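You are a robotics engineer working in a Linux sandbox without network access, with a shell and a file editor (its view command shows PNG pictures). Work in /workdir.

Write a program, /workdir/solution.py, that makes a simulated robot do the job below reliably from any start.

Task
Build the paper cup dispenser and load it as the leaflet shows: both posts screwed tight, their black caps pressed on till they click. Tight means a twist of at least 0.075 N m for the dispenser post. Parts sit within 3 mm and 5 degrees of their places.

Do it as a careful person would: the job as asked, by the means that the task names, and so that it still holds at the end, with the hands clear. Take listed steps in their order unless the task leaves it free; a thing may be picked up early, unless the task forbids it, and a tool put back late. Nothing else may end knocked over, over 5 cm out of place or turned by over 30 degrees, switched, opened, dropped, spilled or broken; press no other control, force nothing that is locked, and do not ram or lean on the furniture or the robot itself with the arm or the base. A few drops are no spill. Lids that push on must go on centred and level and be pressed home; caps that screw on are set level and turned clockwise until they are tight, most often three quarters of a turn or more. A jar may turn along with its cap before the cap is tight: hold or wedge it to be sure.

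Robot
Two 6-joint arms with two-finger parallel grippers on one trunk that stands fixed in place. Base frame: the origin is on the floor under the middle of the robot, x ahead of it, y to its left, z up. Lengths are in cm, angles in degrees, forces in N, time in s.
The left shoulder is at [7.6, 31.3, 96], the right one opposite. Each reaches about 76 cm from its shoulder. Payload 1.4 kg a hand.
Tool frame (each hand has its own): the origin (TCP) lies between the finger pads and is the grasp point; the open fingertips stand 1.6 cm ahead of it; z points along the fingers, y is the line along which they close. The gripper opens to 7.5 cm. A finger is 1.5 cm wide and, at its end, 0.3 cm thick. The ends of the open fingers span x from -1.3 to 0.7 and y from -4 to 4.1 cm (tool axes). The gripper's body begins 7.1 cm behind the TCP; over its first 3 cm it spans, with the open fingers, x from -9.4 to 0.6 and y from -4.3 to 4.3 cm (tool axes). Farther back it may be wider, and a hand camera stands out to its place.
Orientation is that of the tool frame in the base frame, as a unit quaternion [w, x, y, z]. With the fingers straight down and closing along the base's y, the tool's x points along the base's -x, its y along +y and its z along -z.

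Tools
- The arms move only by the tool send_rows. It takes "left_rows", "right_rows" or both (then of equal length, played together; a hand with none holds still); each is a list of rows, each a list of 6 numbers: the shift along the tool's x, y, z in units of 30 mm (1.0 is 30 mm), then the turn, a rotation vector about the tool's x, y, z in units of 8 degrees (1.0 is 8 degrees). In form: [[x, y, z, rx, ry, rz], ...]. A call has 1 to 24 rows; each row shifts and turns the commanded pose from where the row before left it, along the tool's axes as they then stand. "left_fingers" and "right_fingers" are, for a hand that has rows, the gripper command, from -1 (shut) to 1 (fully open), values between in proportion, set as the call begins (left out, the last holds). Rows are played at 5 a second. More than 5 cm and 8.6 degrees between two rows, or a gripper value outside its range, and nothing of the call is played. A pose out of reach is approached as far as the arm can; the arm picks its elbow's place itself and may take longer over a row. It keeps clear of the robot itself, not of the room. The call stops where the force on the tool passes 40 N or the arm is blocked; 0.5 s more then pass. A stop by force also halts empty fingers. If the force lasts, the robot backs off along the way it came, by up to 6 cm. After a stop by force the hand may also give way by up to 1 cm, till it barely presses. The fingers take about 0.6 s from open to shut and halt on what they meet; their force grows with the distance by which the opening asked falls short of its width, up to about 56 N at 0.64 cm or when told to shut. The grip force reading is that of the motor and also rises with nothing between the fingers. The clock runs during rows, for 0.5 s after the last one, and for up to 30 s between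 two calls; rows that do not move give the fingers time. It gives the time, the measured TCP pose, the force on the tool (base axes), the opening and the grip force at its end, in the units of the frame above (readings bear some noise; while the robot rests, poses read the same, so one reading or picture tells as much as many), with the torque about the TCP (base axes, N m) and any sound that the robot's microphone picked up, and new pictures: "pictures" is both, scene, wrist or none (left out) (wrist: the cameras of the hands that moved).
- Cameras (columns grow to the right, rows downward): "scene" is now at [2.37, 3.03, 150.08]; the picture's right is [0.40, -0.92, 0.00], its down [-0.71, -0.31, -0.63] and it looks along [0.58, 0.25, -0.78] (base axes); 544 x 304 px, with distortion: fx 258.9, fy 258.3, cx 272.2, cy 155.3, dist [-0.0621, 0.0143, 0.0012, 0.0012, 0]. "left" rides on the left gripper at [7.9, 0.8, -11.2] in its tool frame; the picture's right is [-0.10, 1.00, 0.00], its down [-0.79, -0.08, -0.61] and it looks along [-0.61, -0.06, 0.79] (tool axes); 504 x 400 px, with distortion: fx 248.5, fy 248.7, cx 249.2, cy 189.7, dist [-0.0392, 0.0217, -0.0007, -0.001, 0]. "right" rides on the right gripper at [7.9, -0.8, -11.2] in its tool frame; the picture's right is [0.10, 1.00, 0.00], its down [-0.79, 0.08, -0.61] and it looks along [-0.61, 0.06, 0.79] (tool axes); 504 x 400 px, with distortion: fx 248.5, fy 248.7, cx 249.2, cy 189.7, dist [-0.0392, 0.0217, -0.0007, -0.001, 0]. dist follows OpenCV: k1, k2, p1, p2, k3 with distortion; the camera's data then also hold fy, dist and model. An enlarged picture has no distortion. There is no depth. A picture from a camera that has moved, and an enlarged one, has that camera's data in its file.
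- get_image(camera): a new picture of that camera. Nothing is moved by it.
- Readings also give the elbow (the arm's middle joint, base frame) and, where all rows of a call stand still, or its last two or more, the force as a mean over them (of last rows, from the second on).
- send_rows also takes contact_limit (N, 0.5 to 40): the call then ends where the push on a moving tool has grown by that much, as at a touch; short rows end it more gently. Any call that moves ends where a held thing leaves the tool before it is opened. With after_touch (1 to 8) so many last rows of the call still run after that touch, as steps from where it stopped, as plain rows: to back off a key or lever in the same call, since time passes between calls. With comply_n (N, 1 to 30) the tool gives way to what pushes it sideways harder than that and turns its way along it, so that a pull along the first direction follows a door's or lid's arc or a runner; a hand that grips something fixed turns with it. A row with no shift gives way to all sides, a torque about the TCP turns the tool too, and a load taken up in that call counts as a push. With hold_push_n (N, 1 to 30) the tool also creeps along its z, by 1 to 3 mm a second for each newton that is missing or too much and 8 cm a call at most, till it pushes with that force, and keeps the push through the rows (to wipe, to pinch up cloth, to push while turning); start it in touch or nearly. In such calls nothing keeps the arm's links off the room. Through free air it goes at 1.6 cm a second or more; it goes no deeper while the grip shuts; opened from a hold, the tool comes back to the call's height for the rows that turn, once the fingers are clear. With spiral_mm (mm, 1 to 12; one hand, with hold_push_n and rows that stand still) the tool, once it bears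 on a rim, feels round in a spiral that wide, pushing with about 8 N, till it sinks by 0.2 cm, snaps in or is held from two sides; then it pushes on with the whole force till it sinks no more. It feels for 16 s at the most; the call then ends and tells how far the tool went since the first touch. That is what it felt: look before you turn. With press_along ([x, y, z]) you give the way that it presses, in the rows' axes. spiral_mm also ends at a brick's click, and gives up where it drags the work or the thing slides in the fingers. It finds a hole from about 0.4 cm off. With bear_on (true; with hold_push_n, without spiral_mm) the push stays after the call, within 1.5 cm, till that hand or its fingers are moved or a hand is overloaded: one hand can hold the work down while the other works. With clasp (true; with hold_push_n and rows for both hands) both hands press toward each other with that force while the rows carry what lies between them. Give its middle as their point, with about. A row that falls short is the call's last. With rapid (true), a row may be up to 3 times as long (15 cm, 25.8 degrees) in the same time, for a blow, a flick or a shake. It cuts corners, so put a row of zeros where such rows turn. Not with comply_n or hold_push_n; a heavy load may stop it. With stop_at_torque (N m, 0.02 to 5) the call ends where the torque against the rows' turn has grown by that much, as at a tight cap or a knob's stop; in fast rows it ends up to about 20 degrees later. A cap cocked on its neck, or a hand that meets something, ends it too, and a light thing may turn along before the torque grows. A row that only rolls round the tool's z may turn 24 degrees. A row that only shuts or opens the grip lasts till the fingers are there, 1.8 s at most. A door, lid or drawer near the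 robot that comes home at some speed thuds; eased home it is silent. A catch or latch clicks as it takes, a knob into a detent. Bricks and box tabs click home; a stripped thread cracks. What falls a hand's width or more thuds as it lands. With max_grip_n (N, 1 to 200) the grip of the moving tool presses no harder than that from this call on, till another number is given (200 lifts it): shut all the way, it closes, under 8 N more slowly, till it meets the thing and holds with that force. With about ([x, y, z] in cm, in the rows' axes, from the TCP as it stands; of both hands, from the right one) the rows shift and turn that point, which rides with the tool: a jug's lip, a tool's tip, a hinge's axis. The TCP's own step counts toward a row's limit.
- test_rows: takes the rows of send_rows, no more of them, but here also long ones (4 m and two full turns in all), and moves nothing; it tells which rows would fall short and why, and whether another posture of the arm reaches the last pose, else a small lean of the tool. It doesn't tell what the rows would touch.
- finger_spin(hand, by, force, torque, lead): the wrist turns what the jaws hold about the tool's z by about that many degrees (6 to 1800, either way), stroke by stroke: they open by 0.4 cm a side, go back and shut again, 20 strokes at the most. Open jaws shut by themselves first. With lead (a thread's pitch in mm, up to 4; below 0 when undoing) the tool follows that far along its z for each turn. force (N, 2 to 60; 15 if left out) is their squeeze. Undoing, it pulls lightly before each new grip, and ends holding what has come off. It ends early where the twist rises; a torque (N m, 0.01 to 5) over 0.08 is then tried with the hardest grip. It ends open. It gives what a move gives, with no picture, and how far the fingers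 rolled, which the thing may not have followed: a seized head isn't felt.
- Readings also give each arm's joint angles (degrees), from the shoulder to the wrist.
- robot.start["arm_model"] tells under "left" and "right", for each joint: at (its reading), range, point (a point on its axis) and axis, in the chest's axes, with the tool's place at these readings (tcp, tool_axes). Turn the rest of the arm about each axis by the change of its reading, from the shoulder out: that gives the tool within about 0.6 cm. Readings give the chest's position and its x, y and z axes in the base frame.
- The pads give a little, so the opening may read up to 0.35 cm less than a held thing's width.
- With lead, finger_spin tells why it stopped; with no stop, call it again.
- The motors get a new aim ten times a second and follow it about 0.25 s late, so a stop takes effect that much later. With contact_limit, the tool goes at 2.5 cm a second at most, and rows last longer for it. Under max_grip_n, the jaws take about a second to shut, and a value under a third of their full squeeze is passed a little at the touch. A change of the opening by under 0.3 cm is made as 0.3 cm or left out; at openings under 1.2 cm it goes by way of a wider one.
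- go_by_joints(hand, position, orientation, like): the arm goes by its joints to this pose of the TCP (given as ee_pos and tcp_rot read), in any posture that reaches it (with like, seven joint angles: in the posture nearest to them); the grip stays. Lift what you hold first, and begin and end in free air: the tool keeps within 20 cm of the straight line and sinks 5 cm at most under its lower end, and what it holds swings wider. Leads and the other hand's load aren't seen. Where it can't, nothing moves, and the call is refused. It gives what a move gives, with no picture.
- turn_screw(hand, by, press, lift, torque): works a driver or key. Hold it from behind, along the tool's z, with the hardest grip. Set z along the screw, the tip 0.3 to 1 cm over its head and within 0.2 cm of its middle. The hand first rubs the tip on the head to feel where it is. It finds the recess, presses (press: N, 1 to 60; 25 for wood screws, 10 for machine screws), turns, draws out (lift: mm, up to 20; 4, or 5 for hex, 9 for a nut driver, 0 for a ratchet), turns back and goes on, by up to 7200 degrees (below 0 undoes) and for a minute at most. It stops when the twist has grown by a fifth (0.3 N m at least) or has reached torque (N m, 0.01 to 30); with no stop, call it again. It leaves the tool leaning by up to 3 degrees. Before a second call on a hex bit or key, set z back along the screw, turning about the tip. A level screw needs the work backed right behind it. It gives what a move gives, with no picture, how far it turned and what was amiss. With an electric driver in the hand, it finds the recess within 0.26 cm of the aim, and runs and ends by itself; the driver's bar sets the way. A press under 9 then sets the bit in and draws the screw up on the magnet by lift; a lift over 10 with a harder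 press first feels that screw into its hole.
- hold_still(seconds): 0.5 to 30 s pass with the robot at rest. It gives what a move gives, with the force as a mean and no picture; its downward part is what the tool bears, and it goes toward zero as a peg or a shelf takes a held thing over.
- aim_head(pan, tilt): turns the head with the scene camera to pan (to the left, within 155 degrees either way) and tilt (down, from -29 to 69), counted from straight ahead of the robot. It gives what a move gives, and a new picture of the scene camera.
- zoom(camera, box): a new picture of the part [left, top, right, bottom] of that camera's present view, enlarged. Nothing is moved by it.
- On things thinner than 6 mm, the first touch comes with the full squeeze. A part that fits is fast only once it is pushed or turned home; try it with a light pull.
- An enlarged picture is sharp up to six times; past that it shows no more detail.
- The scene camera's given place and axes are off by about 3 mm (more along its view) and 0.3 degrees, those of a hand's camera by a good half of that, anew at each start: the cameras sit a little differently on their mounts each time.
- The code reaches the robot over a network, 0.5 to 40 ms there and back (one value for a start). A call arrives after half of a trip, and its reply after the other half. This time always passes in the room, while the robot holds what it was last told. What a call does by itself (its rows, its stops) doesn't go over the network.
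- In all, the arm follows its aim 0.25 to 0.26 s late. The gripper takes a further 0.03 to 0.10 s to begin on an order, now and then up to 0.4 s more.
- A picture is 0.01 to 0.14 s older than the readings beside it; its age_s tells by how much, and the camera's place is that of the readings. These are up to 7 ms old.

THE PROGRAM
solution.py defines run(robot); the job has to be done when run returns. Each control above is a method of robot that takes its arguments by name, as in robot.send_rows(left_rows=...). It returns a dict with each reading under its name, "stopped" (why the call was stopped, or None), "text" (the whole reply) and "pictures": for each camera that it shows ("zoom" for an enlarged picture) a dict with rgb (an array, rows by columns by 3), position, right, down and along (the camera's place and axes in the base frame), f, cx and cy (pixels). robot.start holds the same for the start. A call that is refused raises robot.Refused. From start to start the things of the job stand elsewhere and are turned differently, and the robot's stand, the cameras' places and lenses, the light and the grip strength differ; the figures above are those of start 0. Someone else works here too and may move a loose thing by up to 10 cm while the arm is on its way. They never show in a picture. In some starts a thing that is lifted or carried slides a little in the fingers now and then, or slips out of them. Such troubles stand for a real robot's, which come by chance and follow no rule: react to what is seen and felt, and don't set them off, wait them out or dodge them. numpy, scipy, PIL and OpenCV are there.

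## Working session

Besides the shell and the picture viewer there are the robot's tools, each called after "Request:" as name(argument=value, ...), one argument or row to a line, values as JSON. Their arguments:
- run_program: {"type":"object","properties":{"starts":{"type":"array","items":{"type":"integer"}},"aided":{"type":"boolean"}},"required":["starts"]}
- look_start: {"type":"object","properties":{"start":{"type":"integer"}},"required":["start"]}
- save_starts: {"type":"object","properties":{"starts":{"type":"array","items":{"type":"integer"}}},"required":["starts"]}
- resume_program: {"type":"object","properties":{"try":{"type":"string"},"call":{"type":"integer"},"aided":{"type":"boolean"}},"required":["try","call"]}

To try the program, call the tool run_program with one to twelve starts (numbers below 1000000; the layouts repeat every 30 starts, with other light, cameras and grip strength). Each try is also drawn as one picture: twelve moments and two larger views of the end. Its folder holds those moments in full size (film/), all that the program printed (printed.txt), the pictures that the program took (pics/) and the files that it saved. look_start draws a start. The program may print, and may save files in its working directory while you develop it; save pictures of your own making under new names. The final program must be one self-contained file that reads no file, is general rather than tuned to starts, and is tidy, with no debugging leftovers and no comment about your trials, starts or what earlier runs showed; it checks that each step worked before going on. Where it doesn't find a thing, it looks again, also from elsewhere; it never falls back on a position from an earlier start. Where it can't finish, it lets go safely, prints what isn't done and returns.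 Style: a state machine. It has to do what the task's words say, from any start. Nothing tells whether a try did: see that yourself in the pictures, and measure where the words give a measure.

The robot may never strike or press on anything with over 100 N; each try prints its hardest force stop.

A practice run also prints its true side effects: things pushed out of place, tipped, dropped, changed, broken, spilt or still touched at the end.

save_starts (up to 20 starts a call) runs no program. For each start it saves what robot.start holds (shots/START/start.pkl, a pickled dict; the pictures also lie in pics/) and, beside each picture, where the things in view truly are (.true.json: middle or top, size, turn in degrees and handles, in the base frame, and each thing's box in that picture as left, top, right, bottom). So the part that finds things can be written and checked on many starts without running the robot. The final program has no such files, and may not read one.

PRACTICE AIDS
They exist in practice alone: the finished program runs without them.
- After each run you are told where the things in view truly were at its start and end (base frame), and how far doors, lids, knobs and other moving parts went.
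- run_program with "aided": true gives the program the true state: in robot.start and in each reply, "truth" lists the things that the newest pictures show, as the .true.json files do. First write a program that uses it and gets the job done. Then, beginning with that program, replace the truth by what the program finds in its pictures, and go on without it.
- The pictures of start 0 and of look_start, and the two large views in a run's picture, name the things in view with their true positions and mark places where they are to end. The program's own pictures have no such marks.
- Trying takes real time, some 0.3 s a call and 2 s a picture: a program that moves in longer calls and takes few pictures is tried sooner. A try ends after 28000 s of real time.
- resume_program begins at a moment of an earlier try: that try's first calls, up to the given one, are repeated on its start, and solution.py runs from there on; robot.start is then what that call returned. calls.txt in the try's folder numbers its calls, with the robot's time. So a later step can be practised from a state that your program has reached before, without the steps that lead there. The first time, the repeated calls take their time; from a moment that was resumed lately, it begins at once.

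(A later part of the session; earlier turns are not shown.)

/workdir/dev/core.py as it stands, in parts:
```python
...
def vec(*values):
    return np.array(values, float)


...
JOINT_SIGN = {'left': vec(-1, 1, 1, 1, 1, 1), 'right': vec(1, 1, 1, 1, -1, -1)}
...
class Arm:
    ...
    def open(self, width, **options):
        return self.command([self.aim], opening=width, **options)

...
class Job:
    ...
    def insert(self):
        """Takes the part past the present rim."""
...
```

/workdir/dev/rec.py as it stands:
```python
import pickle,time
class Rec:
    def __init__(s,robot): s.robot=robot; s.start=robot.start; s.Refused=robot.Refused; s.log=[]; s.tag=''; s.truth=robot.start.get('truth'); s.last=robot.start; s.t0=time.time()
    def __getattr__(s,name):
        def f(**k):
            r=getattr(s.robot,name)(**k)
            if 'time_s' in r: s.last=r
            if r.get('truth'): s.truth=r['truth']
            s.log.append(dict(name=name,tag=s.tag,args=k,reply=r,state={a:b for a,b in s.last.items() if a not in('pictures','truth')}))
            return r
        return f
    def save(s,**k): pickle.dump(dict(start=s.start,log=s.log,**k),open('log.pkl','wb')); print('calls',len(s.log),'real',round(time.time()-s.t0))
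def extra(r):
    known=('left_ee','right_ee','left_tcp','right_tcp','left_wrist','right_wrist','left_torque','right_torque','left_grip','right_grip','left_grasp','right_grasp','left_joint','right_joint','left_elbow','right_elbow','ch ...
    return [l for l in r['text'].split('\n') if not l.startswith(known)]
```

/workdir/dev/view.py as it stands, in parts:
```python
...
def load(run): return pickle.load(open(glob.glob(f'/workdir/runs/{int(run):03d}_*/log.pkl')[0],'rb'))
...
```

```bash
cd /workdir && rm -f runs/0{0,1}*/ck_*.pkl runs/02[01]*/ck_*.pkl && python - <<'EOF'
p='dev/rec.py'; s=open(p).read()
s=s.replace("s.log.append(dict(name=name,tag=s.tag,args=k,reply=r,state={a:b for a,b in s.last.items() if a not in('pictures','truth')}))",
"s.log.append(dict(name=name,tag=s.tag,args=k,reply={**r,'pictures':{n:{a:b for a,b in p.items() if a!='rgb'} for n,p in r.get('pictures',{}).items()}}))")
open(p,'w').write(s)
EOF
ls runs/018_start42/pics | sed -n 8,14p
```

```text
003_scene.png
004_zoom.json
004_zoom.png
006_zoom.json
006_zoom.png
009_zoom.json
009_zoom.png
```

Request:
run_program(
  starts=[91,107,110,111],
  aided=true,
)

```text
start 91: the program ran to its end; ended at 1042 s after 865 calls; force stops 0; side effects: none; picture: runs/023_start91/film.png
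truly, at the start (base frame, cm): dispenser foot middle [49.8, 6.5, 74.1], turned -107.0 degrees; blue ring plate middle [39.5, 36.4, 75.0], turned 4.0 degrees; rubber collar middle [43.3, 25.6, 74.9], turned -86.0 degrees; clear dispenser tube middle [53.8, 25.6, 78.8], turned 138.0 degrees; white ring plate middle [44.3, -24.0, 75.0], turned 0.0 degrees; tasting cup stack middle [61.2, -10.8, 79.4], turned -171.0 degrees; dispenser lid middle [45.2, -12.0, 75.2], turned -113.0 degrees; dispenser post middle [52.9, 38.9, 83.1], turned -86.0 degrees; dispenser post middle [57.8, -25.5, 83.1], turned -90.0 degrees; post cap middle [33.9, 27.6, 74.8], turned -72.0 degrees; post cap middle [33.4, -14.7, 74.0], turned 92.0 degrees; second dispenser parts board middle [48.3, -18.5, 73.9], turned -90.0 degrees; first dispenser parts board middle [43.9, 31.2, 73.9], turned -86.0 degrees
truly, at the end (base frame, cm): dispenser foot middle [49.7, 6.4, 74.1], turned -107.0 degrees; blue ring plate middle [49.7, 6.4, 81.8], turned -107.0 degrees; rubber collar middle [49.8, 6.4, 82.5], turned -114.0 degrees; clear dispenser tube middle [49.7, 6.4, 87.6], turned 118.0 degrees; white ring plate middle [49.7, 6.4, 91.0], turned 73.0 degrees; tasting cup stack middle [49.7, 6.4, 84.0], turned -158.0 degrees; dispenser lid middle [49.8, 6.4, 93.3], turned -89.0 degrees; dispenser post middle [51.3, 11.4, 83.5], turned -120.0 degrees; dispenser post middle [48.2, 1.4, 83.5], turned -65.0 degrees; post cap middle [51.3, 11.4, 92.4], turned -78.0 degrees; post cap middle [48.2, 1.4, 92.4], turned 114.0 degrees; first dispenser parts board middle [43.9, 31.2, 73.9], turned -86.0 degrees; second dispenser parts board middle [48.3, -18.5, 73.9], turned -90.0 degrees
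[196] screw: Setback: the post is not in the fingers.
[430] carry: Setback: the tube has slid in the fingers.
[865 1042s] END fitted 10
calls 865 real 2388

start 107: the program ran to its end; ended at 1064 s after 834 calls; force stops 0; side effects: none; picture: runs/023_start107/film.png
truly, at the start (base frame, cm): dispenser foot middle [41.6, 3.4, 74.1], turned -76.0 degrees; blue ring plate middle [39.3, 32.0, 75.0], turned 0.0 degrees; rubber collar middle [41.0, 23.2, 74.9], turned -14.0 degrees; clear dispenser tube middle [62.0, 24.4, 78.0], turned -81.0 degrees; white ring plate middle [39.3, -29.0, 75.0], turned 0.0 degrees; tasting cup stack middle [52.4, -14.2, 79.4], turned -136.0 degrees; dispenser lid middle [42.3, -18.0, 75.2], turned -90.0 degrees; dispenser post middle [52.8, 33.5, 83.1], turned -90.0 degrees; dispenser post middle [52.8, -30.5, 83.1], turned -90.0 degrees; post cap middle [32.4, 11.1, 74.0], turned 177.0 degrees; post cap middle [39.8, -10.4, 74.0], turned -138.0 degrees; second dispenser parts board middle [43.3, -23.5, 73.9], turned -90.0 degrees; first dispenser parts board middle [43.3, 26.5, 73.9], turned -90.0 degrees
truly, at the end (base frame, cm): dispenser foot middle [41.7, 3.5, 74.1], turned -75.0 degrees; blue ring plate middle [41.7, 3.5, 81.8], turned -75.0 degrees; rubber collar middle [41.6, 3.4, 82.5], turned -31.0 degrees; clear dispenser tube middle [41.6, 3.4, 87.6], turned -109.0 degrees; white ring plate middle [41.7, 3.4, 91.0], turned 105.0 degrees; tasting cup stack middle [41.6, 3.5, 84.0], turned -110.0 degrees; dispenser lid middle [41.7, 3.4, 93.3], turned -46.0 degrees; dispenser post middle [40.3, 8.5, 83.5], turned -126.0 degrees; dispenser post middle [43.0, -1.6, 83.5], turned -55.0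 degrees; post cap middle [40.3, 8.5, 92.4], turned -180.0 degrees; post cap middle [43.0, -1.6, 92.4], turned -154.0 degrees; first dispenser parts board middle [43.3, 26.5, 73.9], turned -90.0 degrees; second dispenser parts board middle [43.3, -23.5, 73.9], turned -90.0 degrees
[672 921s]   check board 0.63 board 0.68 foot 0.24 lid 0.00 LOST cups 0.40
[834 1064s] END fitted 10
calls 834 real 2495

start 110: the program ran to its end; ended at 1460 s after 1268 calls; force stops 1, the hardest at 40 N; side effects: none; picture: runs/023_start110/film.png
truly, at the start (base frame, cm): dispenser foot middle [49.6, 11.5, 74.1], turned -123.0 degrees; blue ring plate middle [40.9, 41.2, 75.0], turned 2.0 degrees; rubber collar middle [44.4, 30.3, 74.9], turned -88.0 degrees; clear dispenser tube middle [65.3, 30.6, 78.0], turned -76.0 degrees; white ring plate middle [44.3, -19.0, 75.0], turned 0.0 degrees; tasting cup stack middle [59.7, -8.4, 79.4], turned 103.0 degrees; dispenser lid middle [46.5, -10.7, 75.2], turned 86.0 degrees; dispenser post middle [54.4, 43.2, 83.1], turned -88.0 degrees; dispenser post middle [57.8, -20.5, 83.1], turned -90.0 degrees; post cap middle [35.8, 33.3, 74.8], turned 114.0 degrees; post cap middle [35.4, 0.9, 74.0], turned 137.0 degrees; first dispenser parts board middle [45.2, 35.9, 73.9], turned -88.0 degrees
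truly, at the end (base frame, cm): dispenser foot middle [49.6, 11.5, 74.1], turned -121.0 degrees; blue ring plate middle [49.6, 11.5, 81.8], turned 59.0 degrees; rubber collar middle [49.7, 11.5, 82.5], turned -76.0 degrees; clear dispenser tube middle [49.6, 11.5, 87.6], turned -117.0 degrees; white ring plate middle [49.6, 11.5, 91.0], turned 59.0 degrees; tasting cup stack middle [49.7, 11.6, 84.0], turned 123.0 degrees; dispenser lid middle [49.7, 11.5, 93.3], turned 105.0 degrees; dispenser post middle [52.3, 16.0, 83.5], turned -117.0 degrees; dispenser post middle [46.9, 7.1, 83.5], turned -61.0 degrees; post cap middle [52.3, 16.0, 92.4], turned 84.0 degrees; post cap middle [46.9, 7.1, 92.4], turned 144.0 degrees; first dispenser parts board middle [43.8, 37.3, 73.9], turned -85.0 degrees
are from after the stop).
[602 845s]   check board 0.69 board 0.60 LOST foot 0.36 lid 0.66 white plate 0.63 cups 0.54 collar 0.05 LOST cap 0.42 cap 0.02 LOST tube 0.31
[631 865s]    ! ['left hand out of reach, approached as far as the arm can: row 1 (row 1: the arm would meet the other arm; short by 0.4 cm and 1.0 degrees)']
[660 899s]    ! ['left hand out of reach, approached as far as the arm can: row 1 (row 1: the arm would meet the other arm; short by 0.3 cm and 0.0 degrees)']
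[661 900s]    ! ['left hand out of reach, approached as far as the arm can: row 1 (row 1: the arm would meet the other arm; short by 0.4 cm and 1.0 degrees)']
[662 901s]    ! ['left hand out of reach, approached as far as the arm can: row 1 (row 1: the arm would meet the other arm; short by 0.5 cm and 1.0 degrees)']
[663 902s]    ! ['left hand out of reach, approached as far as the arm can: row 1 (row 1: the arm would meet the other arm; short by 0.5 cm and 1.0 degrees)']
[664 902s]    ! ['left hand out of reach, approached as far as the arm can: row 1 (row 1: the arm would meet the other arm; short by 0.5 cm and 1.0 degrees)']
[667 903s]    ! ['left hand out of reach, approached as far as the arm can: row 1 (row 1: the arm would meet the other arm; short by 0.5 cm and 0.0 degrees)']
[668 904s]    ! ['left hand out of reach, approached as far as the arm can: row 1 (row 1: the arm would meet the other arm; short by 0.4 cm and 0.0 degrees)']
[669 905s]    ! ['left hand out of reach, approached as far as the arm can: row 1 (row 1: the arm would meet the other arm; short by 0.4 cm and 0.0 degrees)']
[670 906s]    ! ['left hand out of reach, approached as far as the arm can: row 1 (row 1: the arm would meet the other arm; short by 0.5 cm and 0.0 degrees)']
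[671 906s]    ! ['left hand out of reach, approached as far as the arm can: row 1 (row 1: the arm would meet the other arm; short by 0.5 cm and 0.0 degrees)']
[672 907s]    ! ['left hand out of reach, approached as far as the arm can: row 1 (row 1: the arm would meet the other arm; short by 0.4 cm and 0.0 degrees)']
[674 916s]    ! ['left hand out of reach, approached as far as the arm can: row 17 (row 17: the arm would meet the other arm; short by 0.3 cm and 1.0 degrees)']
[675 919s]    ! ['left hand out of reach, approached as far as the arm can: row 11 (row 11: the arm would meet the other arm; short by 0.4 cm and 1.0 degrees)']
[677] insert: Setback: the blue plate does not go in.
[1268 1460s] END fitted 10
calls 1268 real 3273

start 111: the program ran to its end; ended at 1093 s after 865 calls; force stops 0; side effects: none; picture: runs/023_start111/film.png
truly, at the start (base frame, cm): dispenser foot middle [45.2, 7.7, 74.1], turned -84.0 degrees; blue ring plate middle [39.3, 42.0, 75.0], turned 0.0 degrees; rubber collar middle [42.3, 31.0, 74.9], turned -90.0 degrees; clear dispenser tube middle [53.8, 28.0, 78.8], turned 129.0 degrees; white ring plate middle [39.3, -19.0, 75.0], turned 0.0 degrees; tasting cup stack middle [62.3, -5.5, 78.6], turned -84.0 degrees; dispenser lid middle [45.2, -9.0, 75.2], turned 5.0 degrees; dispenser post middle [52.8, 43.5, 83.1], turned -90.0 degrees; dispenser post middle [52.8, -20.5, 83.1], turned -90.0 degrees; post cap middle [35.8, 36.1, 74.8], turned -1.0 degrees; post cap middle [30.2, -4.9, 74.8], turned 43.0 degrees; second dispenser parts board middle [43.3, -13.5, 73.9], turned -90.0 degrees; first dispenser parts board middle [43.3, 36.5, 73.9], turned -90.0 degrees
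truly, at the end (base frame, cm): dispenser foot middle [45.3, 7.7, 74.1], turned -84.0 degrees; blue ring plate middle [45.3, 7.7, 81.8], turned -84.0 degrees; rubber collar middle [45.3, 7.7, 82.5], turned -136.0 degrees; clear dispenser tube middle [45.3, 7.7, 87.6], turned 96.0 degrees; white ring plate middle [45.3, 7.7, 91.0], turned 96.0 degrees; tasting cup stack middle [45.4, 7.7, 84.0], turned -63.0 degrees; dispenser lid middle [45.2, 7.7, 93.3], turned 11.0 degrees; dispenser post middle [44.7, 12.9, 83.5], turned -129.0 degrees; dispenser post middle [45.9, 2.6, 83.5], turned -65.0 degrees; post cap middle [44.7, 12.9, 92.4], turned -35.0 degrees; post cap middle [45.9, 2.6, 92.4], turned 60.0 degrees; first dispenser parts board middle [43.3, 36.5, 73.9], turned -90.0 degrees; second dispenser parts board middle [43.3, -13.5, 73.9], turned -90.0 degrees
[327] carry: Setback: no free way for the left arm.
[394] carry: Setback: no free way for the left arm.
[458 700s]    ! ["right hand out of reach, approached as far as the arm can: row 17 (row 17: the arm would meet the robot's body; short by 1.1 cm and 2.0 degrees)"]
[865 1093s] END fitted 10
calls 865 real 2556
```

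View /workdir/runs/023_start110/film.png

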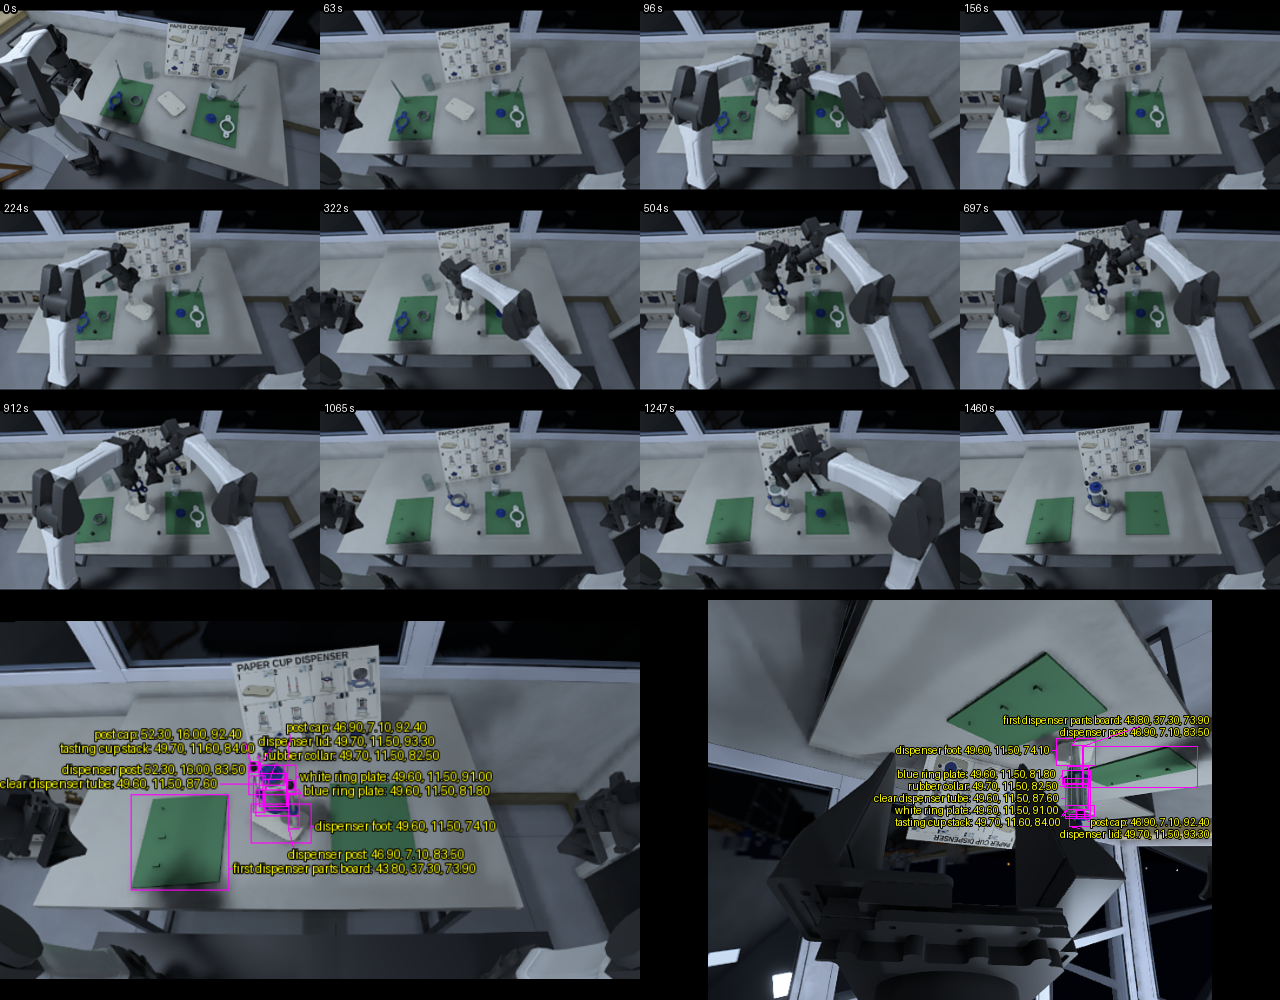

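```bash
cd /workdir && cut -c1-210 runs/023_start91/trace.txt | head -150
```

```text
[1 1s] START
[20 5s]   find leaflet 0.55 [79.28 -6.14 86.24] lean 61 unseen
[20 5s]   find board 0.56 [ 48.   -18.5   73.38] lean 0 true-est [0.3  0.   0.52] tilt 0 z0 0.0
[20 5s]   find board 0.43 [43.84 30.89 73.4 ] lean 0 true-est [0.06 0.31 0.5 ] tilt 0 z0 0.0
[20 5s]   find foot 0.47 [49.66  6.34 74.15] lean 0 true-est [0.14 0.16 1.1 ] tilt 0 z0 0.0
[20 5s]   look ['s1'] all 0.63 foot 0.31/83 moved [ 0.02  0.01 -0.  ] 0.0 true-est [0.12 0.15 1.11] tilt 0 z0 0.0
[20 5s]   look ['l1'] all 0.59 foot 0.44/84 moved [-0.26  0.18  0.  ] 0.2 true-est [ 0.38 -0.03  1.1 ] tilt 0 z0 0.0 FOOT [-0.26  0.18  0.  ]
[20 5s]   look ['r1'] all 0.58 foot 0.53/84 moved [0.21 0.15 0.  ] 0.2 true-est [ 0.18 -0.17  1.1 ] tilt 0 z0 0.0 FOOT [0.21 0.15 0.  ]
[20 5s]   look ['s3', 'l2', 'r2'] all 0.64 foot 0.59/360 moved [-0.14 -0.01 -0.  ] 0.1 true-est [ 0.32 -0.17  1.11] tilt 0 z0 0.0 FOOT [-0.14 -0.01 -0.  ]
[20 5s]   find blue plate 0.44 [39.07 36.42 75.2 ] lean 1 true-est [ 0.43 -0.02 -0.2 ] tilt 0 z0 1.6
[20 5s]   find lid 0.45 [ 45.11 -11.82  75.24] lean 1 true-est [ 0.09 -0.18 -0.04] tilt 0 z0 0.8
[20 5s]   find white plate 0.54 [ 44.28 -23.81  75.02] lean 1 true-est [ 0.02 -0.19 -0.02] tilt 0 z0 1.6
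[20 5s]   find cups 0.40 [ 61.22 -10.54  79.26] lean 1 true-est [-0.02 -0.26  0.14] tilt 0 z0 0.8
[20 5s]   find collar 0.53 [42.96 25.71 75.03] lean 1 true-est [ 0.34 -0.11 -0.13] tilt 0 z0 0.8
[20 5s]   find cap 0.36 [33.46 27.67 75.13] lean 2 true-est [ 0.44 -0.07 -0.33] tilt 0 z0 0.8
[20 5s]   find cap 0.33 [ 33.28 -14.55  74.22] lean 1 true-est [ 0.12 -0.15 -0.22] tilt 0 z0 0.0
[20 5s]   find tube 0.28 [53.44 25.69 78.87] lean 1 true-est [ 0.36 -0.09 -0.07] tilt 0 z0 0.8
[20 5s]   find post 0.40 [ 57.87 -25.34  82.87] lean 0 true-est [-0.07 -0.16  0.23] tilt 0 z0 0.8
[20 5s]   find post 0.35 [52.51 39.04 83.16] lean 0 true-est [ 0.39 -0.14 -0.06] tilt 0 z0 0.8
[20 5s] CALIBRATE
[22 38s]   look ['l1'] all 0.64 foot 0.52/76 moved [-0.05  0.03 -0.  ] 0.0 true-est [ 0.4  -0.22  1.11] tilt 0 z0 0.0 FOOT [-0.05  0.03 -0.  ]
[24 42s]   look ['l1'] all 0.58 foot 0.49/92 moved [-0.14  0.02 -0.  ] 0.1 true-est [ 0.54 -0.24  1.11] tilt 0 z0 0.0 FOOT [-0.14  0.02 -0.  ]
[26 45s]   look ['l1'] all 0.64 foot 0.57/51 moved [-0.01 -0.   -0.  ] 0.0 true-est [ 0.55 -0.24  1.11] tilt 0 z0 0.0
[29 51s]   look ['r1'] all 0.58 foot 0.57/84 moved [ 0.11 -0.03 -0.  ] 0.1 true-est [ 0.44 -0.21  1.11] tilt 0 z0 0.0 FOOT [ 0.11 -0.03 -0.  ]
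[31 54s]   look ['r1'] all 0.60 foot 0.60/86 moved [ 0.12  0.05 -0.  ] 0.0 true-est [ 0.32 -0.26  1.12] tilt 0 z0 0.0 FOOT [ 0.12  0.05 -0.  ]
[33 57s]   look ['r1'] all 0.66 foot 0.00/0 moved [0.   0.01 0.  ] 0.0 true-est [ 0.32 -0.27  1.12] tilt 0 z0 0.0
[34 60s] REVIEW
[40 60s]   check board 0.72 board 0.50 foot 0.52 blue plate 0.48 lid 0.62 white plate 0.60 cups 0.48 collar 0.57 cap 0.39 cap 0.36 tube 0.27 post 0.42 post 0.29
[40 60s] LOOK_AHEAD
[40 60s] CHOOSE
[43 60s]   best_of post 0.43 from first 0.29 0.2 true-est [ 0.7  -0.32 -0.24] tilt 0 z0 0.8
[43 60s]   look ['s5', 'l3', 'r6'] all 0.64 foot 0.00/0 moved [-0.03  0.01 -0.  ] 0.0 true-est [ 0.35 -0.27  1.12] tilt 0 z0 0.0
[46 60s]   best_of post 0.55 from first 0.12 0.4 true-est [-0.13 -0.27  0.12] tilt 0 z0 0.8
[46 60s]   look ['s5', 'l6', 'r4'] all 0.69 foot 0.00/0 moved [-0.01 -0.01 -0.  ] 0.0 true-est [ 0.36 -0.27  1.12] tilt 0 z0 0.0
[46 60s] PICK post left w 1.2 at [ 0.   0.  12.2] tilt 28 cost 0.1 
[50 68s]   look ['l1', 'l2'] all 0.66 post 0.69/254 moved [-0.05 -0.02 -0.  ] 0.3 true-est [ 0.52 -0.22 -0.05] tilt 0 z0 0.8
[52 69s]   look ['l1'] all 0.69 post 0.73/139 moved [-0.    0.   -0.02] 0.2 true-est [ 0.49 -0.23 -0.03] tilt 0 z0 0.8
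[57 74s]    settle True miss [ 0.01 -0.01  0.09] lag [-0.2   0.48 -0.14  0.2   0.27  0.23]
[58 76s] LIFT opening 1.09
[60 77s]   best_of post 0.73 from first 0.08 0.1 true-est [ 0.45 -0.27 -0.12] tilt 1 z0 3.3
[60 77s]   look ['l1'] all 0.67 post 0.78/85 moved [-0.01 -0.   -0.07] 0.1 off [26.51  6.66  3.37] lean 1.5 yaw 0.0 true-est [ 0.45 -0.28 -0.06] tilt 1 z0 3.3
[60 77s] REDIRECT
[60 77s] CARRY post left w 1.2 at [-0.08 -0.16 12.09] tilt 28 cost 0.0 
[62 81s]   best_of post 0.69 from first 0.08 0.2 true-est [0.31 0.01 0.02] tilt 1 z0 4.1
[62 81s]   look ['l1'] all 0.61 post 0.73/87 moved [ 0.02  0.18 -0.05] 0.3 off [0.47 0.19 4.05] lean 0.6 yaw 0.0 true-est [ 0.27 -0.16  0.07] tilt 1 z0 4.1
[64 81s]   look ['l1', 's4'] all 0.59 post 0.63/114 moved [0.05 0.01 0.08] 0.4 off [0.49 0.16 4.13] lean 0.5 yaw 0.0 true-est [ 0.28 -0.21  0.09] tilt 1 z0 4.1
[66 81s]   look ['l4', 's5'] all 0.67 post 0.77/197 moved [ 0.02 -0.01  0.05] 0.3 off [0.48 0.15 4.2 ] lean 0.6 yaw 0.0 true-est [ 0.3  -0.22  0.04] tilt 1 z0 4.1
[68 87s]   look ['r1'] all 0.53 post 0.47/42 moved [ 0.02  0.   -0.02] 0.0 off [0.44 0.09 4.23] lean 0.6 yaw 0.0 true-est [ 0.25 -0.17  0.02] tilt 1 z0 4.1
[68 87s] ALIGN
[71 88s]   look ['l4', 'r5'] all 0.72 post 0.80/212 moved [0.04 0.14 0.04] 0.4 off [0.14 0.08 3.33] lean 0.5 yaw 0.0 true-est [ 0.26 -0.24  0.03] tilt 0 z0 3.2
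[76 93s]    settle True off [-0.01 -0.04  2.81] lean 0.7 yaw 0.0 miss [-0.03  0.02 -0.16] lag [ 0.19  0.6  -0.11 -0.16 -0.26 -0.31]
[78 93s]   look ['l4', 'r5'] all 0.73 post 0.79/214 moved [-0.03 -0.03 -0.04] 0.1 off [-0.06 -0.    2.77] lean 0.7 yaw 0.0 true-est [ 0.27 -0.27 -0.01] tilt 0 z0 2.7
[79 94s]    settle True off [-0.02 -0.01  2.74] lean 0.7 yaw 0.0 miss [-0.    0.02 -0.09] lag [ 0.19  0.56 -0.11 -0.14 -0.27 -0.3 ]
[79 94s] INSERT
[85 100s]    feed True off [0.01 0.26 1.66] lean 1.8 yaw 0.0 miss [ 0.24 -0.08  0.14] lag [ 0.18  0.68  0.02 -0.4  -0.27 -0.3 ]
[85 100s]    feed True off [0.01 0.26 1.66] lean 1.8 yaw 0.0 miss [ 0.24 -0.08  0.14] lag [ 0.18  0.68  0.02 -0.4  -0.27 -0.3 ]
[87 100s]   look ['l4', 'r5'] all 0.72 post 0.76/210 moved [ 0.26 -0.1  -0.  ] 1.4 off [-0.01 -0.02  1.66] lean 0.4 yaw 0.0 true-est [ 0.3  -0.2   0.01] tilt 0 z0 1.6
[87 100s] SCREW
[92 115s]    settle False off [-0.   0.   1.5] lean 0.3 yaw 0.0 miss [ 0.08  0.05 -0.03] lag [ 0.19  0.62 -0.34  0.2   0.09 -0.3 ]
[94 125s]    settle True off [-0.   0.   1.5] lean 0.3 yaw 0.0 miss [ 0.07  0.07 -0.01] lag [-0.1   0.63 -0.45  0.31  0.22  0.42]
[96 135s]    settle True off [-0.   0.   1.5] lean 0.3 yaw 0.0 miss [-0.01 -0.03 -0.06] lag [-0.2   0.52 -0.23  0.09  0.3   0.31]
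[98 145s]    settle True off [-0.   0.   1.5] lean 0.3 yaw 0.0 miss [ 0.09  0.05 -0.14] lag [-0.19  0.71 -0.45  0.22  0.42  0.22]
[100 156s]    settle True off [-0.   0.   1.5] lean 0.3 yaw 0.0 miss [ 0.01  0.01 -0.03] lag [-0.18  0.6  -0.39  0.25  0.3   0.31]
[102 166s]    settle True off [-0.   0.   1.5] lean 0.3 yaw 0.0 miss [-0.03 -0.02 -0.16] lag [-0.17  0.62 -0.3   0.15  0.21  0.22]
[104 176s]    settle True off [-0.   0.   1.5] lean 0.3 yaw 0.0 miss [ 0.06 -0.05 -0.06] lag [-0.19  0.6  -0.34  0.14  0.3   0.38]
[106 187s]    settle True off [-0.   0.   1.5] lean 0.3 yaw 0.0 miss [-0.03  0.07 -0.08] lag [-0.16  0.58 -0.3   0.21  0.29  0.31]
[108 197s]    settle True off [-0.   0.   1.5] lean 0.3 yaw 0.0 miss [-0.06 -0.02  0.  ] lag [-0.22  0.58 -0.38  0.3   0.34  0.38]
[110 207s]    settle True off [-0.   0.   1.5] lean 0.3 yaw 0.0 miss [ 0.09 -0.06 -0.17] lag [-0.2   0.62 -0.26 -0.02  0.3   0.14]
[112 217s]    settle True off [-0.   0.   1.5] lean 0.3 yaw 0.0 miss [ 0.02  0.03 -0.16] lag [-0.15  0.57 -0.22  0.05  0.26  0.23]
[114 228s]    settle True off [-0.   0.   1.5] lean 0.3 yaw 0.0 miss [-0.01  0.09 -0.08] lag [-0.15  0.67 -0.46  0.34  0.3   0.18]
[116 238s]    settle True off [-0.   0.   1.5] lean 0.3 yaw 0.0 miss [ 0.03  0.01 -0.11] lag [-0.18  0.69 -0.46  0.3   0.33  0.43]
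[117 244s]    ! ['stopped in row 13 (left hand): the torque grew by the amount asked; the commanded pose is now the measured one']
[118 246s]    settle True off [-0.   0.   1.5] lean 0.3 yaw 0.0 miss [ 0.1  -0.13 -0.05] lag [-0.22  0.66 -0.44  0.16  0.3   0.23]
[119 252s]    ! ['stopped in row 16 (left hand): the torque grew by the amount asked; the commanded pose is now the measured one']
[119 252s] RELEASE turned 1636
[121 255s] INSPECT
[124 255s]   look ['s5', 'l1', 'r5'] all 0.56 foot 0.46/295 moved [ 0.02 -0.02  0.  ] 0.2 off [-0.   0.   1.2] lean 0.3 yaw 0.0 true-est [ 0.33 -0.24  1.15] tilt 0 z0 0.0
[124 255s]   best_of post 0.61 from first 0.07 0.3 true-est [ 0.26 -0.22  0.02] tilt 0 z0 1.2
[124 255s]   look ['s5', 'l1', 'r5'] all 0.63 post 0.65/289 moved [0.02 0.   0.  ] 0.1 off [ 0.04 -0.04  1.25] lean 0.5 yaw 0.0 true-est [ 0.24 -0.23  0.02] tilt 0 z0 1.2
[124 255s] REVIEW
[132 261s]   check board 0.69 board 0.55 foot 0.44 blue plate 0.49 lid 0.62 white plate 0.60 cups 0.50 collar 0.58 cap 0.38 cap 0.36 tube 0.27 post 0.42
[132 261s] LOOK_AHEAD
[132 261s] CHOOSE
[135 261s]   best_of post 0.58 from first 0.12 0.1 true-est [-0.19 -0.23  0.22] tilt 0 z0 0.8
[135 261s]   look ['s5', 'l6', 'r4'] all 0.70 foot 0.00/0 moved [-0.  0.  0.] 0.0 true-est [ 0.32 -0.24  1.15] tilt 0 z0 0.0
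[135 261s] PICK post right w 1.2 at [ 0.   0.  12.2] tilt 28 cost 0.1 
[139 268s]   look ['r1', 'r2'] all 0.66 post 0.59/259 moved [-0.01  0.03  0.02] 0.7 true-est [-0.21 -0.33  0.12] tilt 0 z0 0.8
[141 269s]   look ['r1'] all 0.67 post 0.62/138 moved [ 0.01 -0.01 -0.02] 0.2 true-est [-0.25 -0.33  0.14] tilt 0 z0 0.8
[147 275s]    settle False miss [-0.04  0.   -0.09] lag [-0.12  0.37  0.31  0.2  -0.    0.11]
[148 276s] LIFT opening 1.09
[150 278s]   best_of post 0.65 from first 0.07 0.5 true-est [-0.35 -0.35  0.01] tilt 1 z0 2.8
[150 278s]   look ['r1'] all 0.71 post 0.69/86 moved [-0.09 -0.02 -0.09] 0.1 off [-23.36 -16.45   2.82] lean 2.3 yaw 0.0 true-est [-0.28 -0.33  0.1 ] tilt 1 z0 2.8
[150 278s] REDIRECT
[150 278s] CARRY post right w 1.2 at [ 0.08 -0.08 12.22] tilt 28 cost 0.0 
[152 281s]   best_of post 0.68 from first 0.02 0.0 true-est [-0.03 -0.08 -0.11] tilt 1 z0 4.3
[152 281s]   look ['r1'] all 0.66 post 0.72/86 moved [-0.03  0.15 -0.24] 0.2 off [0.26 0.23 4.31] lean 0.2 yaw 0.0 true-est [ 0.   -0.24  0.13] tilt 1 z0 4.3
[154 281s]   look ['r1', 's4'] all 0.59 post 0.63/117 moved [0.   0.01 0.07] 0.2 off [0.25 0.23 4.38] lean 0.4 yaw 0.0 true-est [ 0.04 -0.23  0.07] tilt 1 z0 4.4
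[156 281s]   look ['r4', 's5'] all 0.66 post 0.75/205 moved [-0.02 -0.    0.06] 0.1 off [0.26 0.25 4.44] lean 0.5 yaw 0.0 true-est [ 0.07 -0.21  0.01] tilt 1 z0 4.4
[158 286s]   look ['l1'] all 0.57 post 0.45/42 moved [-0.01 -0.01  0.01] 0.0 off [0.31 0.25 4.52] lean 0.6 yaw 0.0 true-est [ 0.17 -0.26 -0.07] tilt 1 z0 4.4
[158 286s] ALIGN
[161 287s]   look ['r4', 'l5'] all 0.68 post 0.79/217 moved [ 0.05 -0.11  0.04] 0.2 off [ 0.15 -0.02  3.44] lean 0.3 yaw 0.0 true-est [ 0.13 -0.35 -0.07] tilt 0 z0 3.3
[165 291s]    settle True off [ 0.02 -0.03  2.6 ] lean 0.6 yaw 0.0 miss [-0.04 -0.01  0.05] lag [ 0.17  0.58 -0.34  0.26  0.15 -0.3 ]
[167 291s]   look ['r4', 'l5'] all 0.67 post 0.77/218 moved [ 0.05 -0.08 -0.05] 0.1 off [-0.04 -0.1   2.56] lean 0.7 yaw 0.0 true-est [ 0.16 -0.24  0.02] tilt 0 z0 2.5
[173 297s]    settle False off [-0.17  0.1   2.65] lean 1.0 yaw 0.0 miss [ 0.14  0.13 -0.  ] lag [ 0.21 -0.57 -0.15  0.1   0.24 -0.3 ]
[175 297s]   look ['r4', 'l5'] all 0.67 post 0.77/215 moved [-0.   -0.02 -0.01] 0.0 off [-0.19  0.1   2.65] lean 1.1 yaw 0.0 true-est [ 0.12 -0.27  0.03] tilt 1 z0 2.6
[177 299s]    settle True off [-0.02  0.02  2.76] lean 0.8 yaw 0.0 miss [ 0.02  0.01 -0.11] lag [ 0.19 -0.54 -0.01  0.16  0.14  0.22]
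[177 299s] INSERT
[184 306s]    feed True off [-0.14  0.09  1.68] lean 1.5 yaw 0.0 miss [0.12 0.11 0.12] lag [ 0.16  1.08 -0.22 -0.06  0.26 -0.15]
[184 306s]    feed True off [-0.14  0.09  1.68] lean 1.5 yaw 0.0 miss [0.12 0.11 0.12] lag [ 0.16  1.08 -0.22 -0.06  0.26 -0.15]
[186 306s]   look ['r4', 'l5'] all 0.65 post 0.75/213 moved [ 0.16  0.1  -0.01] 1.0 off [-0.01 -0.03  1.67] lean 0.5 yaw 0.0 true-est [ 0.13 -0.26  0.01] tilt 0 z0 1.6
[186 306s] SCREW
[191 320s]    settle False off [-0.   0.   1.5] lean 0.3 yaw 0.0 miss [-1.45 -1.13 -3.04] lag [-0.31  3.39 -2.56  4.   -0.3   0.3 ]
[195 331s]    settle False off [-0.   0.   1.5] lean 0.3 yaw 0.0 miss [-2.44 -1.04 -2.81] lag [-0.01  2.82 -0.02  5.31 -0.22 -0.11]
[196 335s]    ! ['stopped in row 15 (right hand): the torque grew by the amount asked; the commanded pose is now the measured one']
[196 335s] SETBACK in screw post the post is not in the fingers
[196 335s] RECOVER
[197 336s] REVIEW
[205 342s]   check board 0.69 board 0.54 foot 0.36 blue plate 0.48 lid 0.62 white plate 0.61 cups 0.49 collar 0.59 cap 0.39 cap 0.34 tube 0.27
[205 342s] LOOK_AHEAD
[205 342s] CHOOSE
[205 342s] PICK post left w 1.2 at [ 0.   0.  12.2] tilt 28 cost 0.1 
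[209 349s]   look ['l1', 'l2'] all 0.67 post 0.59/249 moved [ 0.07 -0.09  0.08] 0.4 off [-0.07 -0.1   1.58] lean 0.7 yaw 0.0 true-est [ 0.06 -0.14  0.1 ] tilt 0 z0 1.6
[211 350s]   look ['l1'] all 0.69 post 0.64/136 moved [ 0.   -0.   -0.02] 0.1 off [-0.07 -0.1   1.57] lean 0.8 yaw 0.0 true-est [ 0.04 -0.12  0.11] tilt 0 z0 1.6
[215 354s]    settle True off [-0.07 -0.1   1.57] lean 0.8 yaw 0.0 miss [-0.06 -0.01  0.02] lag [-0.13 -0.56 -0.14  0.2  -0.01  0.3 ]
[216 356s] SCREW
[218 364s]    settle True off [-0.  -0.   1.5] lean 0.3 yaw 0.0 miss [-0.06  0.11 -0.29] lag [-0.17  0.73 -0.39  0.29  0.31  0.19]
[220 374s]    settle True off [-0.  -0.   1.5] lean 0.3 yaw 0.0 miss [-0.11  0.02 -0.13] lag [-0.21  0.6  -0.3   0.26  0.3   0.35]
[222 386s]    settle True off [-0.  -0.   1.5] lean 0.3 yaw 0.0 miss [ 0.01 -0.03 -0.12] lag [-0.19  0.62 -0.33  0.14  0.3   0.23]
[224 397s]    settle True off [-0.  -0.   1.5] lean 0.3 yaw 0.0 miss [ 0.03  0.   -0.17] lag [-0.15  0.74 -0.52  0.32  0.22  0.27]
[226 406s]    settle True off [-0.  -0.   1.5] lean 0.3 yaw 0.0 miss [ 0.04 -0.03 -0.1 ] lag [-0.18  0.55 -0.22  0.02  0.3   0.27]
[228 416s]    settle True off [-0.  -0.   1.5] lean 0.3 yaw 0.0 miss [ 0.05  0.   -0.15] lag [-0.16  0.65 -0.37  0.18  0.26  0.35]
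[230 427s]    settle True off [-0.  -0.   1.5] lean 0.3 yaw 0.0 miss [ 0.1 -0.1 -0.1] lag [-0.18  0.86 -0.59  0.44  0.26  0.31]
[232 437s]    settle True off [-0.  -0.   1.5] lean 0.3 yaw 0.0 miss [ 0.01  0.1  -0.2 ] lag [-0.14  0.62 -0.26  0.13  0.29  0.2 ]
[234 448s]    settle True off [-0.  -0.   1.5] lean 0.3 yaw 0.0 miss [-0.03 -0.03 -0.25] lag [-0.25  0.63 -0.21  0.04  0.42  0.27]
[236 459s]    settle True off [-0.  -0.   1.5] lean 0.3 yaw 0.0 miss [-0.04 -0.01 -0.15] lag [-0.22  0.6  -0.25  0.13  0.38  0.35]
[237 464s]    ! ['stopped in row 18 (left hand): the torque grew by the amount asked; the commanded pose is now the measured one']
[238 468s]    settle True off [-0.  -0.   1.5] lean 0.3 yaw 0.0 miss [ 0.   -0.07  0.09] lag [-0.16  0.77 -0.59  0.44  0.14  0.15]
[239 473s]    ! ['stopped in row 13 (left hand): the torque grew by the amount asked; the commanded pose is now the measured one']
[239 473s] RELEASE turned 1480
[241 475s] INSPECT
[244 475s]   look ['s5', 'l1', 'r4'] all 0.58 foot 0.48/310 moved [-0.04 -0.01  0.  ] 0.5 off [-0.  -0.   1.2] lean 0.3 yaw 0.0 true-est [ 0.25 -0.34  1.17] tilt 0 z0 0.0
[244 475s]   best_of post 0.59 from first 0.14 0.2 true-est [ 0.15 -0.28 -0.03] tilt 0 z0 1.2
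[244 475s]   look ['s5', 'l1', 'r4'] all 0.63 post 0.60/282 moved [-0.01 -0.    0.01] 0.0 off [-0.04 -0.02  1.32] lean 0.5 yaw 0.0 true-est [ 0.16 -0.28 -0.04] tilt 0 z0 1.2
[244 475s] REVIEW
[252 482s]   check board 0.69 board 0.56 foot 0.35 blue plate 0.48 lid 0.62 white plate 0.61 cups 0.50 collar 0.58 cap 0.39 cap 0.32 tube 0.27
[252 482s] LOOK_AHEAD
[252 482s] CHOOSE
[255 482s]   best_of blue plate 0.73 from first 0.05 0.1 true-est [ 0.53 -0.19 -0.11] tilt 0 z0 1.6
[255 482s]   look ['s5', 'l4', 'r6'] all 0.72 foot 0.00/0 moved [0. 0. 0.] 0.0 true-est [ 0.26 -0.34  1.17] tilt 0 z0 0.0
[255 482s] PICK blue plate left w 1.0 at [-0.8   3.04  1.27] tilt -28 cost 1.9 
```

```bash
cd /workdir && cat > dev/tr.py <<'EOF'
import sys; sys.path.insert(0,'/workdir/dev')
from lab import *
L=pickle.load(open(glob.glob('/workdir/runs/%s*/log.pkl'%sys.argv[1])[0],'rb')); first,last=int(sys.argv[2]),int(sys.argv[3])
Q=lambda r,side:(vec(*r[side+'_joint angles'])[[0,1,3,4,5,6]]-(0,0,0,0,90,0))*JOINT_SIGN[side]
for i,e in enumerate(L['log'],1):
    if first<=i<=last:
        a=e['args']; r=e['reply']
        for side in('left','right'):
            if side+'_rows' in a: print(i,'%.1f'%r['time_s'],side[0],len(a[side+'_rows']),'q',Q(r,side).round(1),'p',vec(*r[side+'_ee_pos']),'F',vec(*r[side+'_wrist_force']).round(0),'T',vec(*r[side+'_torque']),'w',r[side+'_gripper_width'],{k[-7:]:v for k,v in a.items() if 'rows' not in k},*[x[:90] for x in extra(r) if 'so far' not in x])
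EOF
python dev/tr.py 023_start91 180 200; python dev/view.py 023_start91 186
```

```text
180 302.3 r 2 q [35.5 51.4 55.4 51.1 -0.2 -0.5] p [48.96  0.63 87.21] F [-8. -6. -1.] T [ 0.01 -0.02  0.03] w 1.09 {}
181 303.2 r 2 q [35.5 51.5 55.5 50.7 -0.3 -0.1] p [49.12  0.64 87.12] F [-2. -2. -0.] T [-0.01  0.03 -0.04] w 1.09 {}
182 304.1 r 2 q [35.4 52.  55.2 50.8 -0.2 -0.4] p [49.11  0.63 86.77] F [ 0.  0. -1.] T [-0.05 -0.01  0.01] w 1.09 {}
183 305.1 r 2 q [35.5 52.  55.4 50.7 -0.2 -0.4] p [49.1   0.66 86.72] F [-1.  0.  0.] T [-0.04  0.04  0.02] w 1.09 {}
184 306.0 r 2 q [35.5 52.2 55.4 50.8 -0.3 -0.4] p [49.02  0.57 86.54] F [-4. -3.  1.] T [ 0.01 -0.14  0.01] w 1.09 {}
187 310.3 l 17 q [ 49.1  -9.2 107.1  70.9 -35.  -80.5] p [ 28.01  46.26 101.41] F [ 1. -1. -3.] T [0.03 0.05 0.13] w 7.49 {}
188 314.1 r 12 q [ 38.7  65.5  30.4  76.6 -23.6 -59.8] p [48.49  0.06 86.14] F [9. 8. 3.] T [-0.34  0.38  0.01] w 1.12 {'_grip_n': 35, '_torque': 0.11, 'fingers': -1.0}
189 318.3 r 18 q [32.6 70.9 19.7 83.3 23.3 59.7] p [48.04  0.56 86.07] F [-4. -2.  0.] T [-0.04 -0.04 -0.05] w 2.81 {'fingers': -0.2533333333333334}
190 319.2 r 2 q [32.7 69.8 20.6 82.6 23.4 59.7] p [48.16  0.75 86.76] F [4. 5. 0.] T [-0.09  0.04 -0.02] w 2.83 {}
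191 320.4 r 2 q [32.7 66.  22.1 76.9 23.1 59.9] p [50.21  2.01 89.54] F [0. 2. 4.] T [ 0.02  0.03 -0.05] w 2.81 {}
192 324.9 r 20 q [ 38.6  63.6  29.2  76.8 -26.1 -59. ] p [49.5  -0.31 88.51] F [7. 5. 6.] T [-0.17  0.22  0.08] w 0.91 {'_grip_n': 35, '_torque': 0.11, 'fingers': -1.0}
193 329.2 r 18 q [32.8 69.6 22.  81.4 23.1 60.3] p [48.27  0.81 86.26] F [5. 4. 0.] T [-0.04  0.01 -0.05] w 2.83 {'fingers': -0.2533333333333334}
194 330.1 r 2 q [32.7 68.9 21.6 80.7 23.6 60.3] p [48.61  1.14 87.02] F [ 7.  5. -0.] T [-0.07  0.08 -0.04] w 2.81 {}
195 331.0 r 2 q [32.2 66.6 21.9 75.3 22.8 60.6] p [51.24  1.89 89.26] F [4. 3. 4.] T [-0.05  0.1   0.04] w 2.81 {}
196 334.9 r 20 q [34.9 44.3 57.9 39.8 -6.6 -7.8] p [53.47  1.53 93.98] F [-8. -8. -1.] T [ 0.1  -0.03  0.03] w 0.0 {'_grip_n': 35, '_torque': 0.11, 'fingers': -1.0} stopped in row 15 (right hand): the torque grew by the amount asked; the commanded pose is
197 335.8 r 1 q [34.  46.1 58.1 44.3 -7.7 -7.5] p [52.57 -0.62 91.41] F [-11. -11.  -5.] T [ 0.16 -0.03  0.  ] w 2.37 {'fingers': -0.36}
198 340.3 r 20 q [-42.   -4.1 102.9  76.3  31.2  73.7] p [ 28.69 -43.73 100.67] F [ 3. -2.  1.] T [-0.07 -0.01 -0.08] w 2.39 {}
199 341.5 r 1 q [-42.1  -4.1 102.9  76.6  31.2  74.2] p [ 28.58 -43.71 100.65] F [1. 0. 0.] T [-0.04  0.05 -0.01] w 7.49 {'fingers': 1.0}
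```

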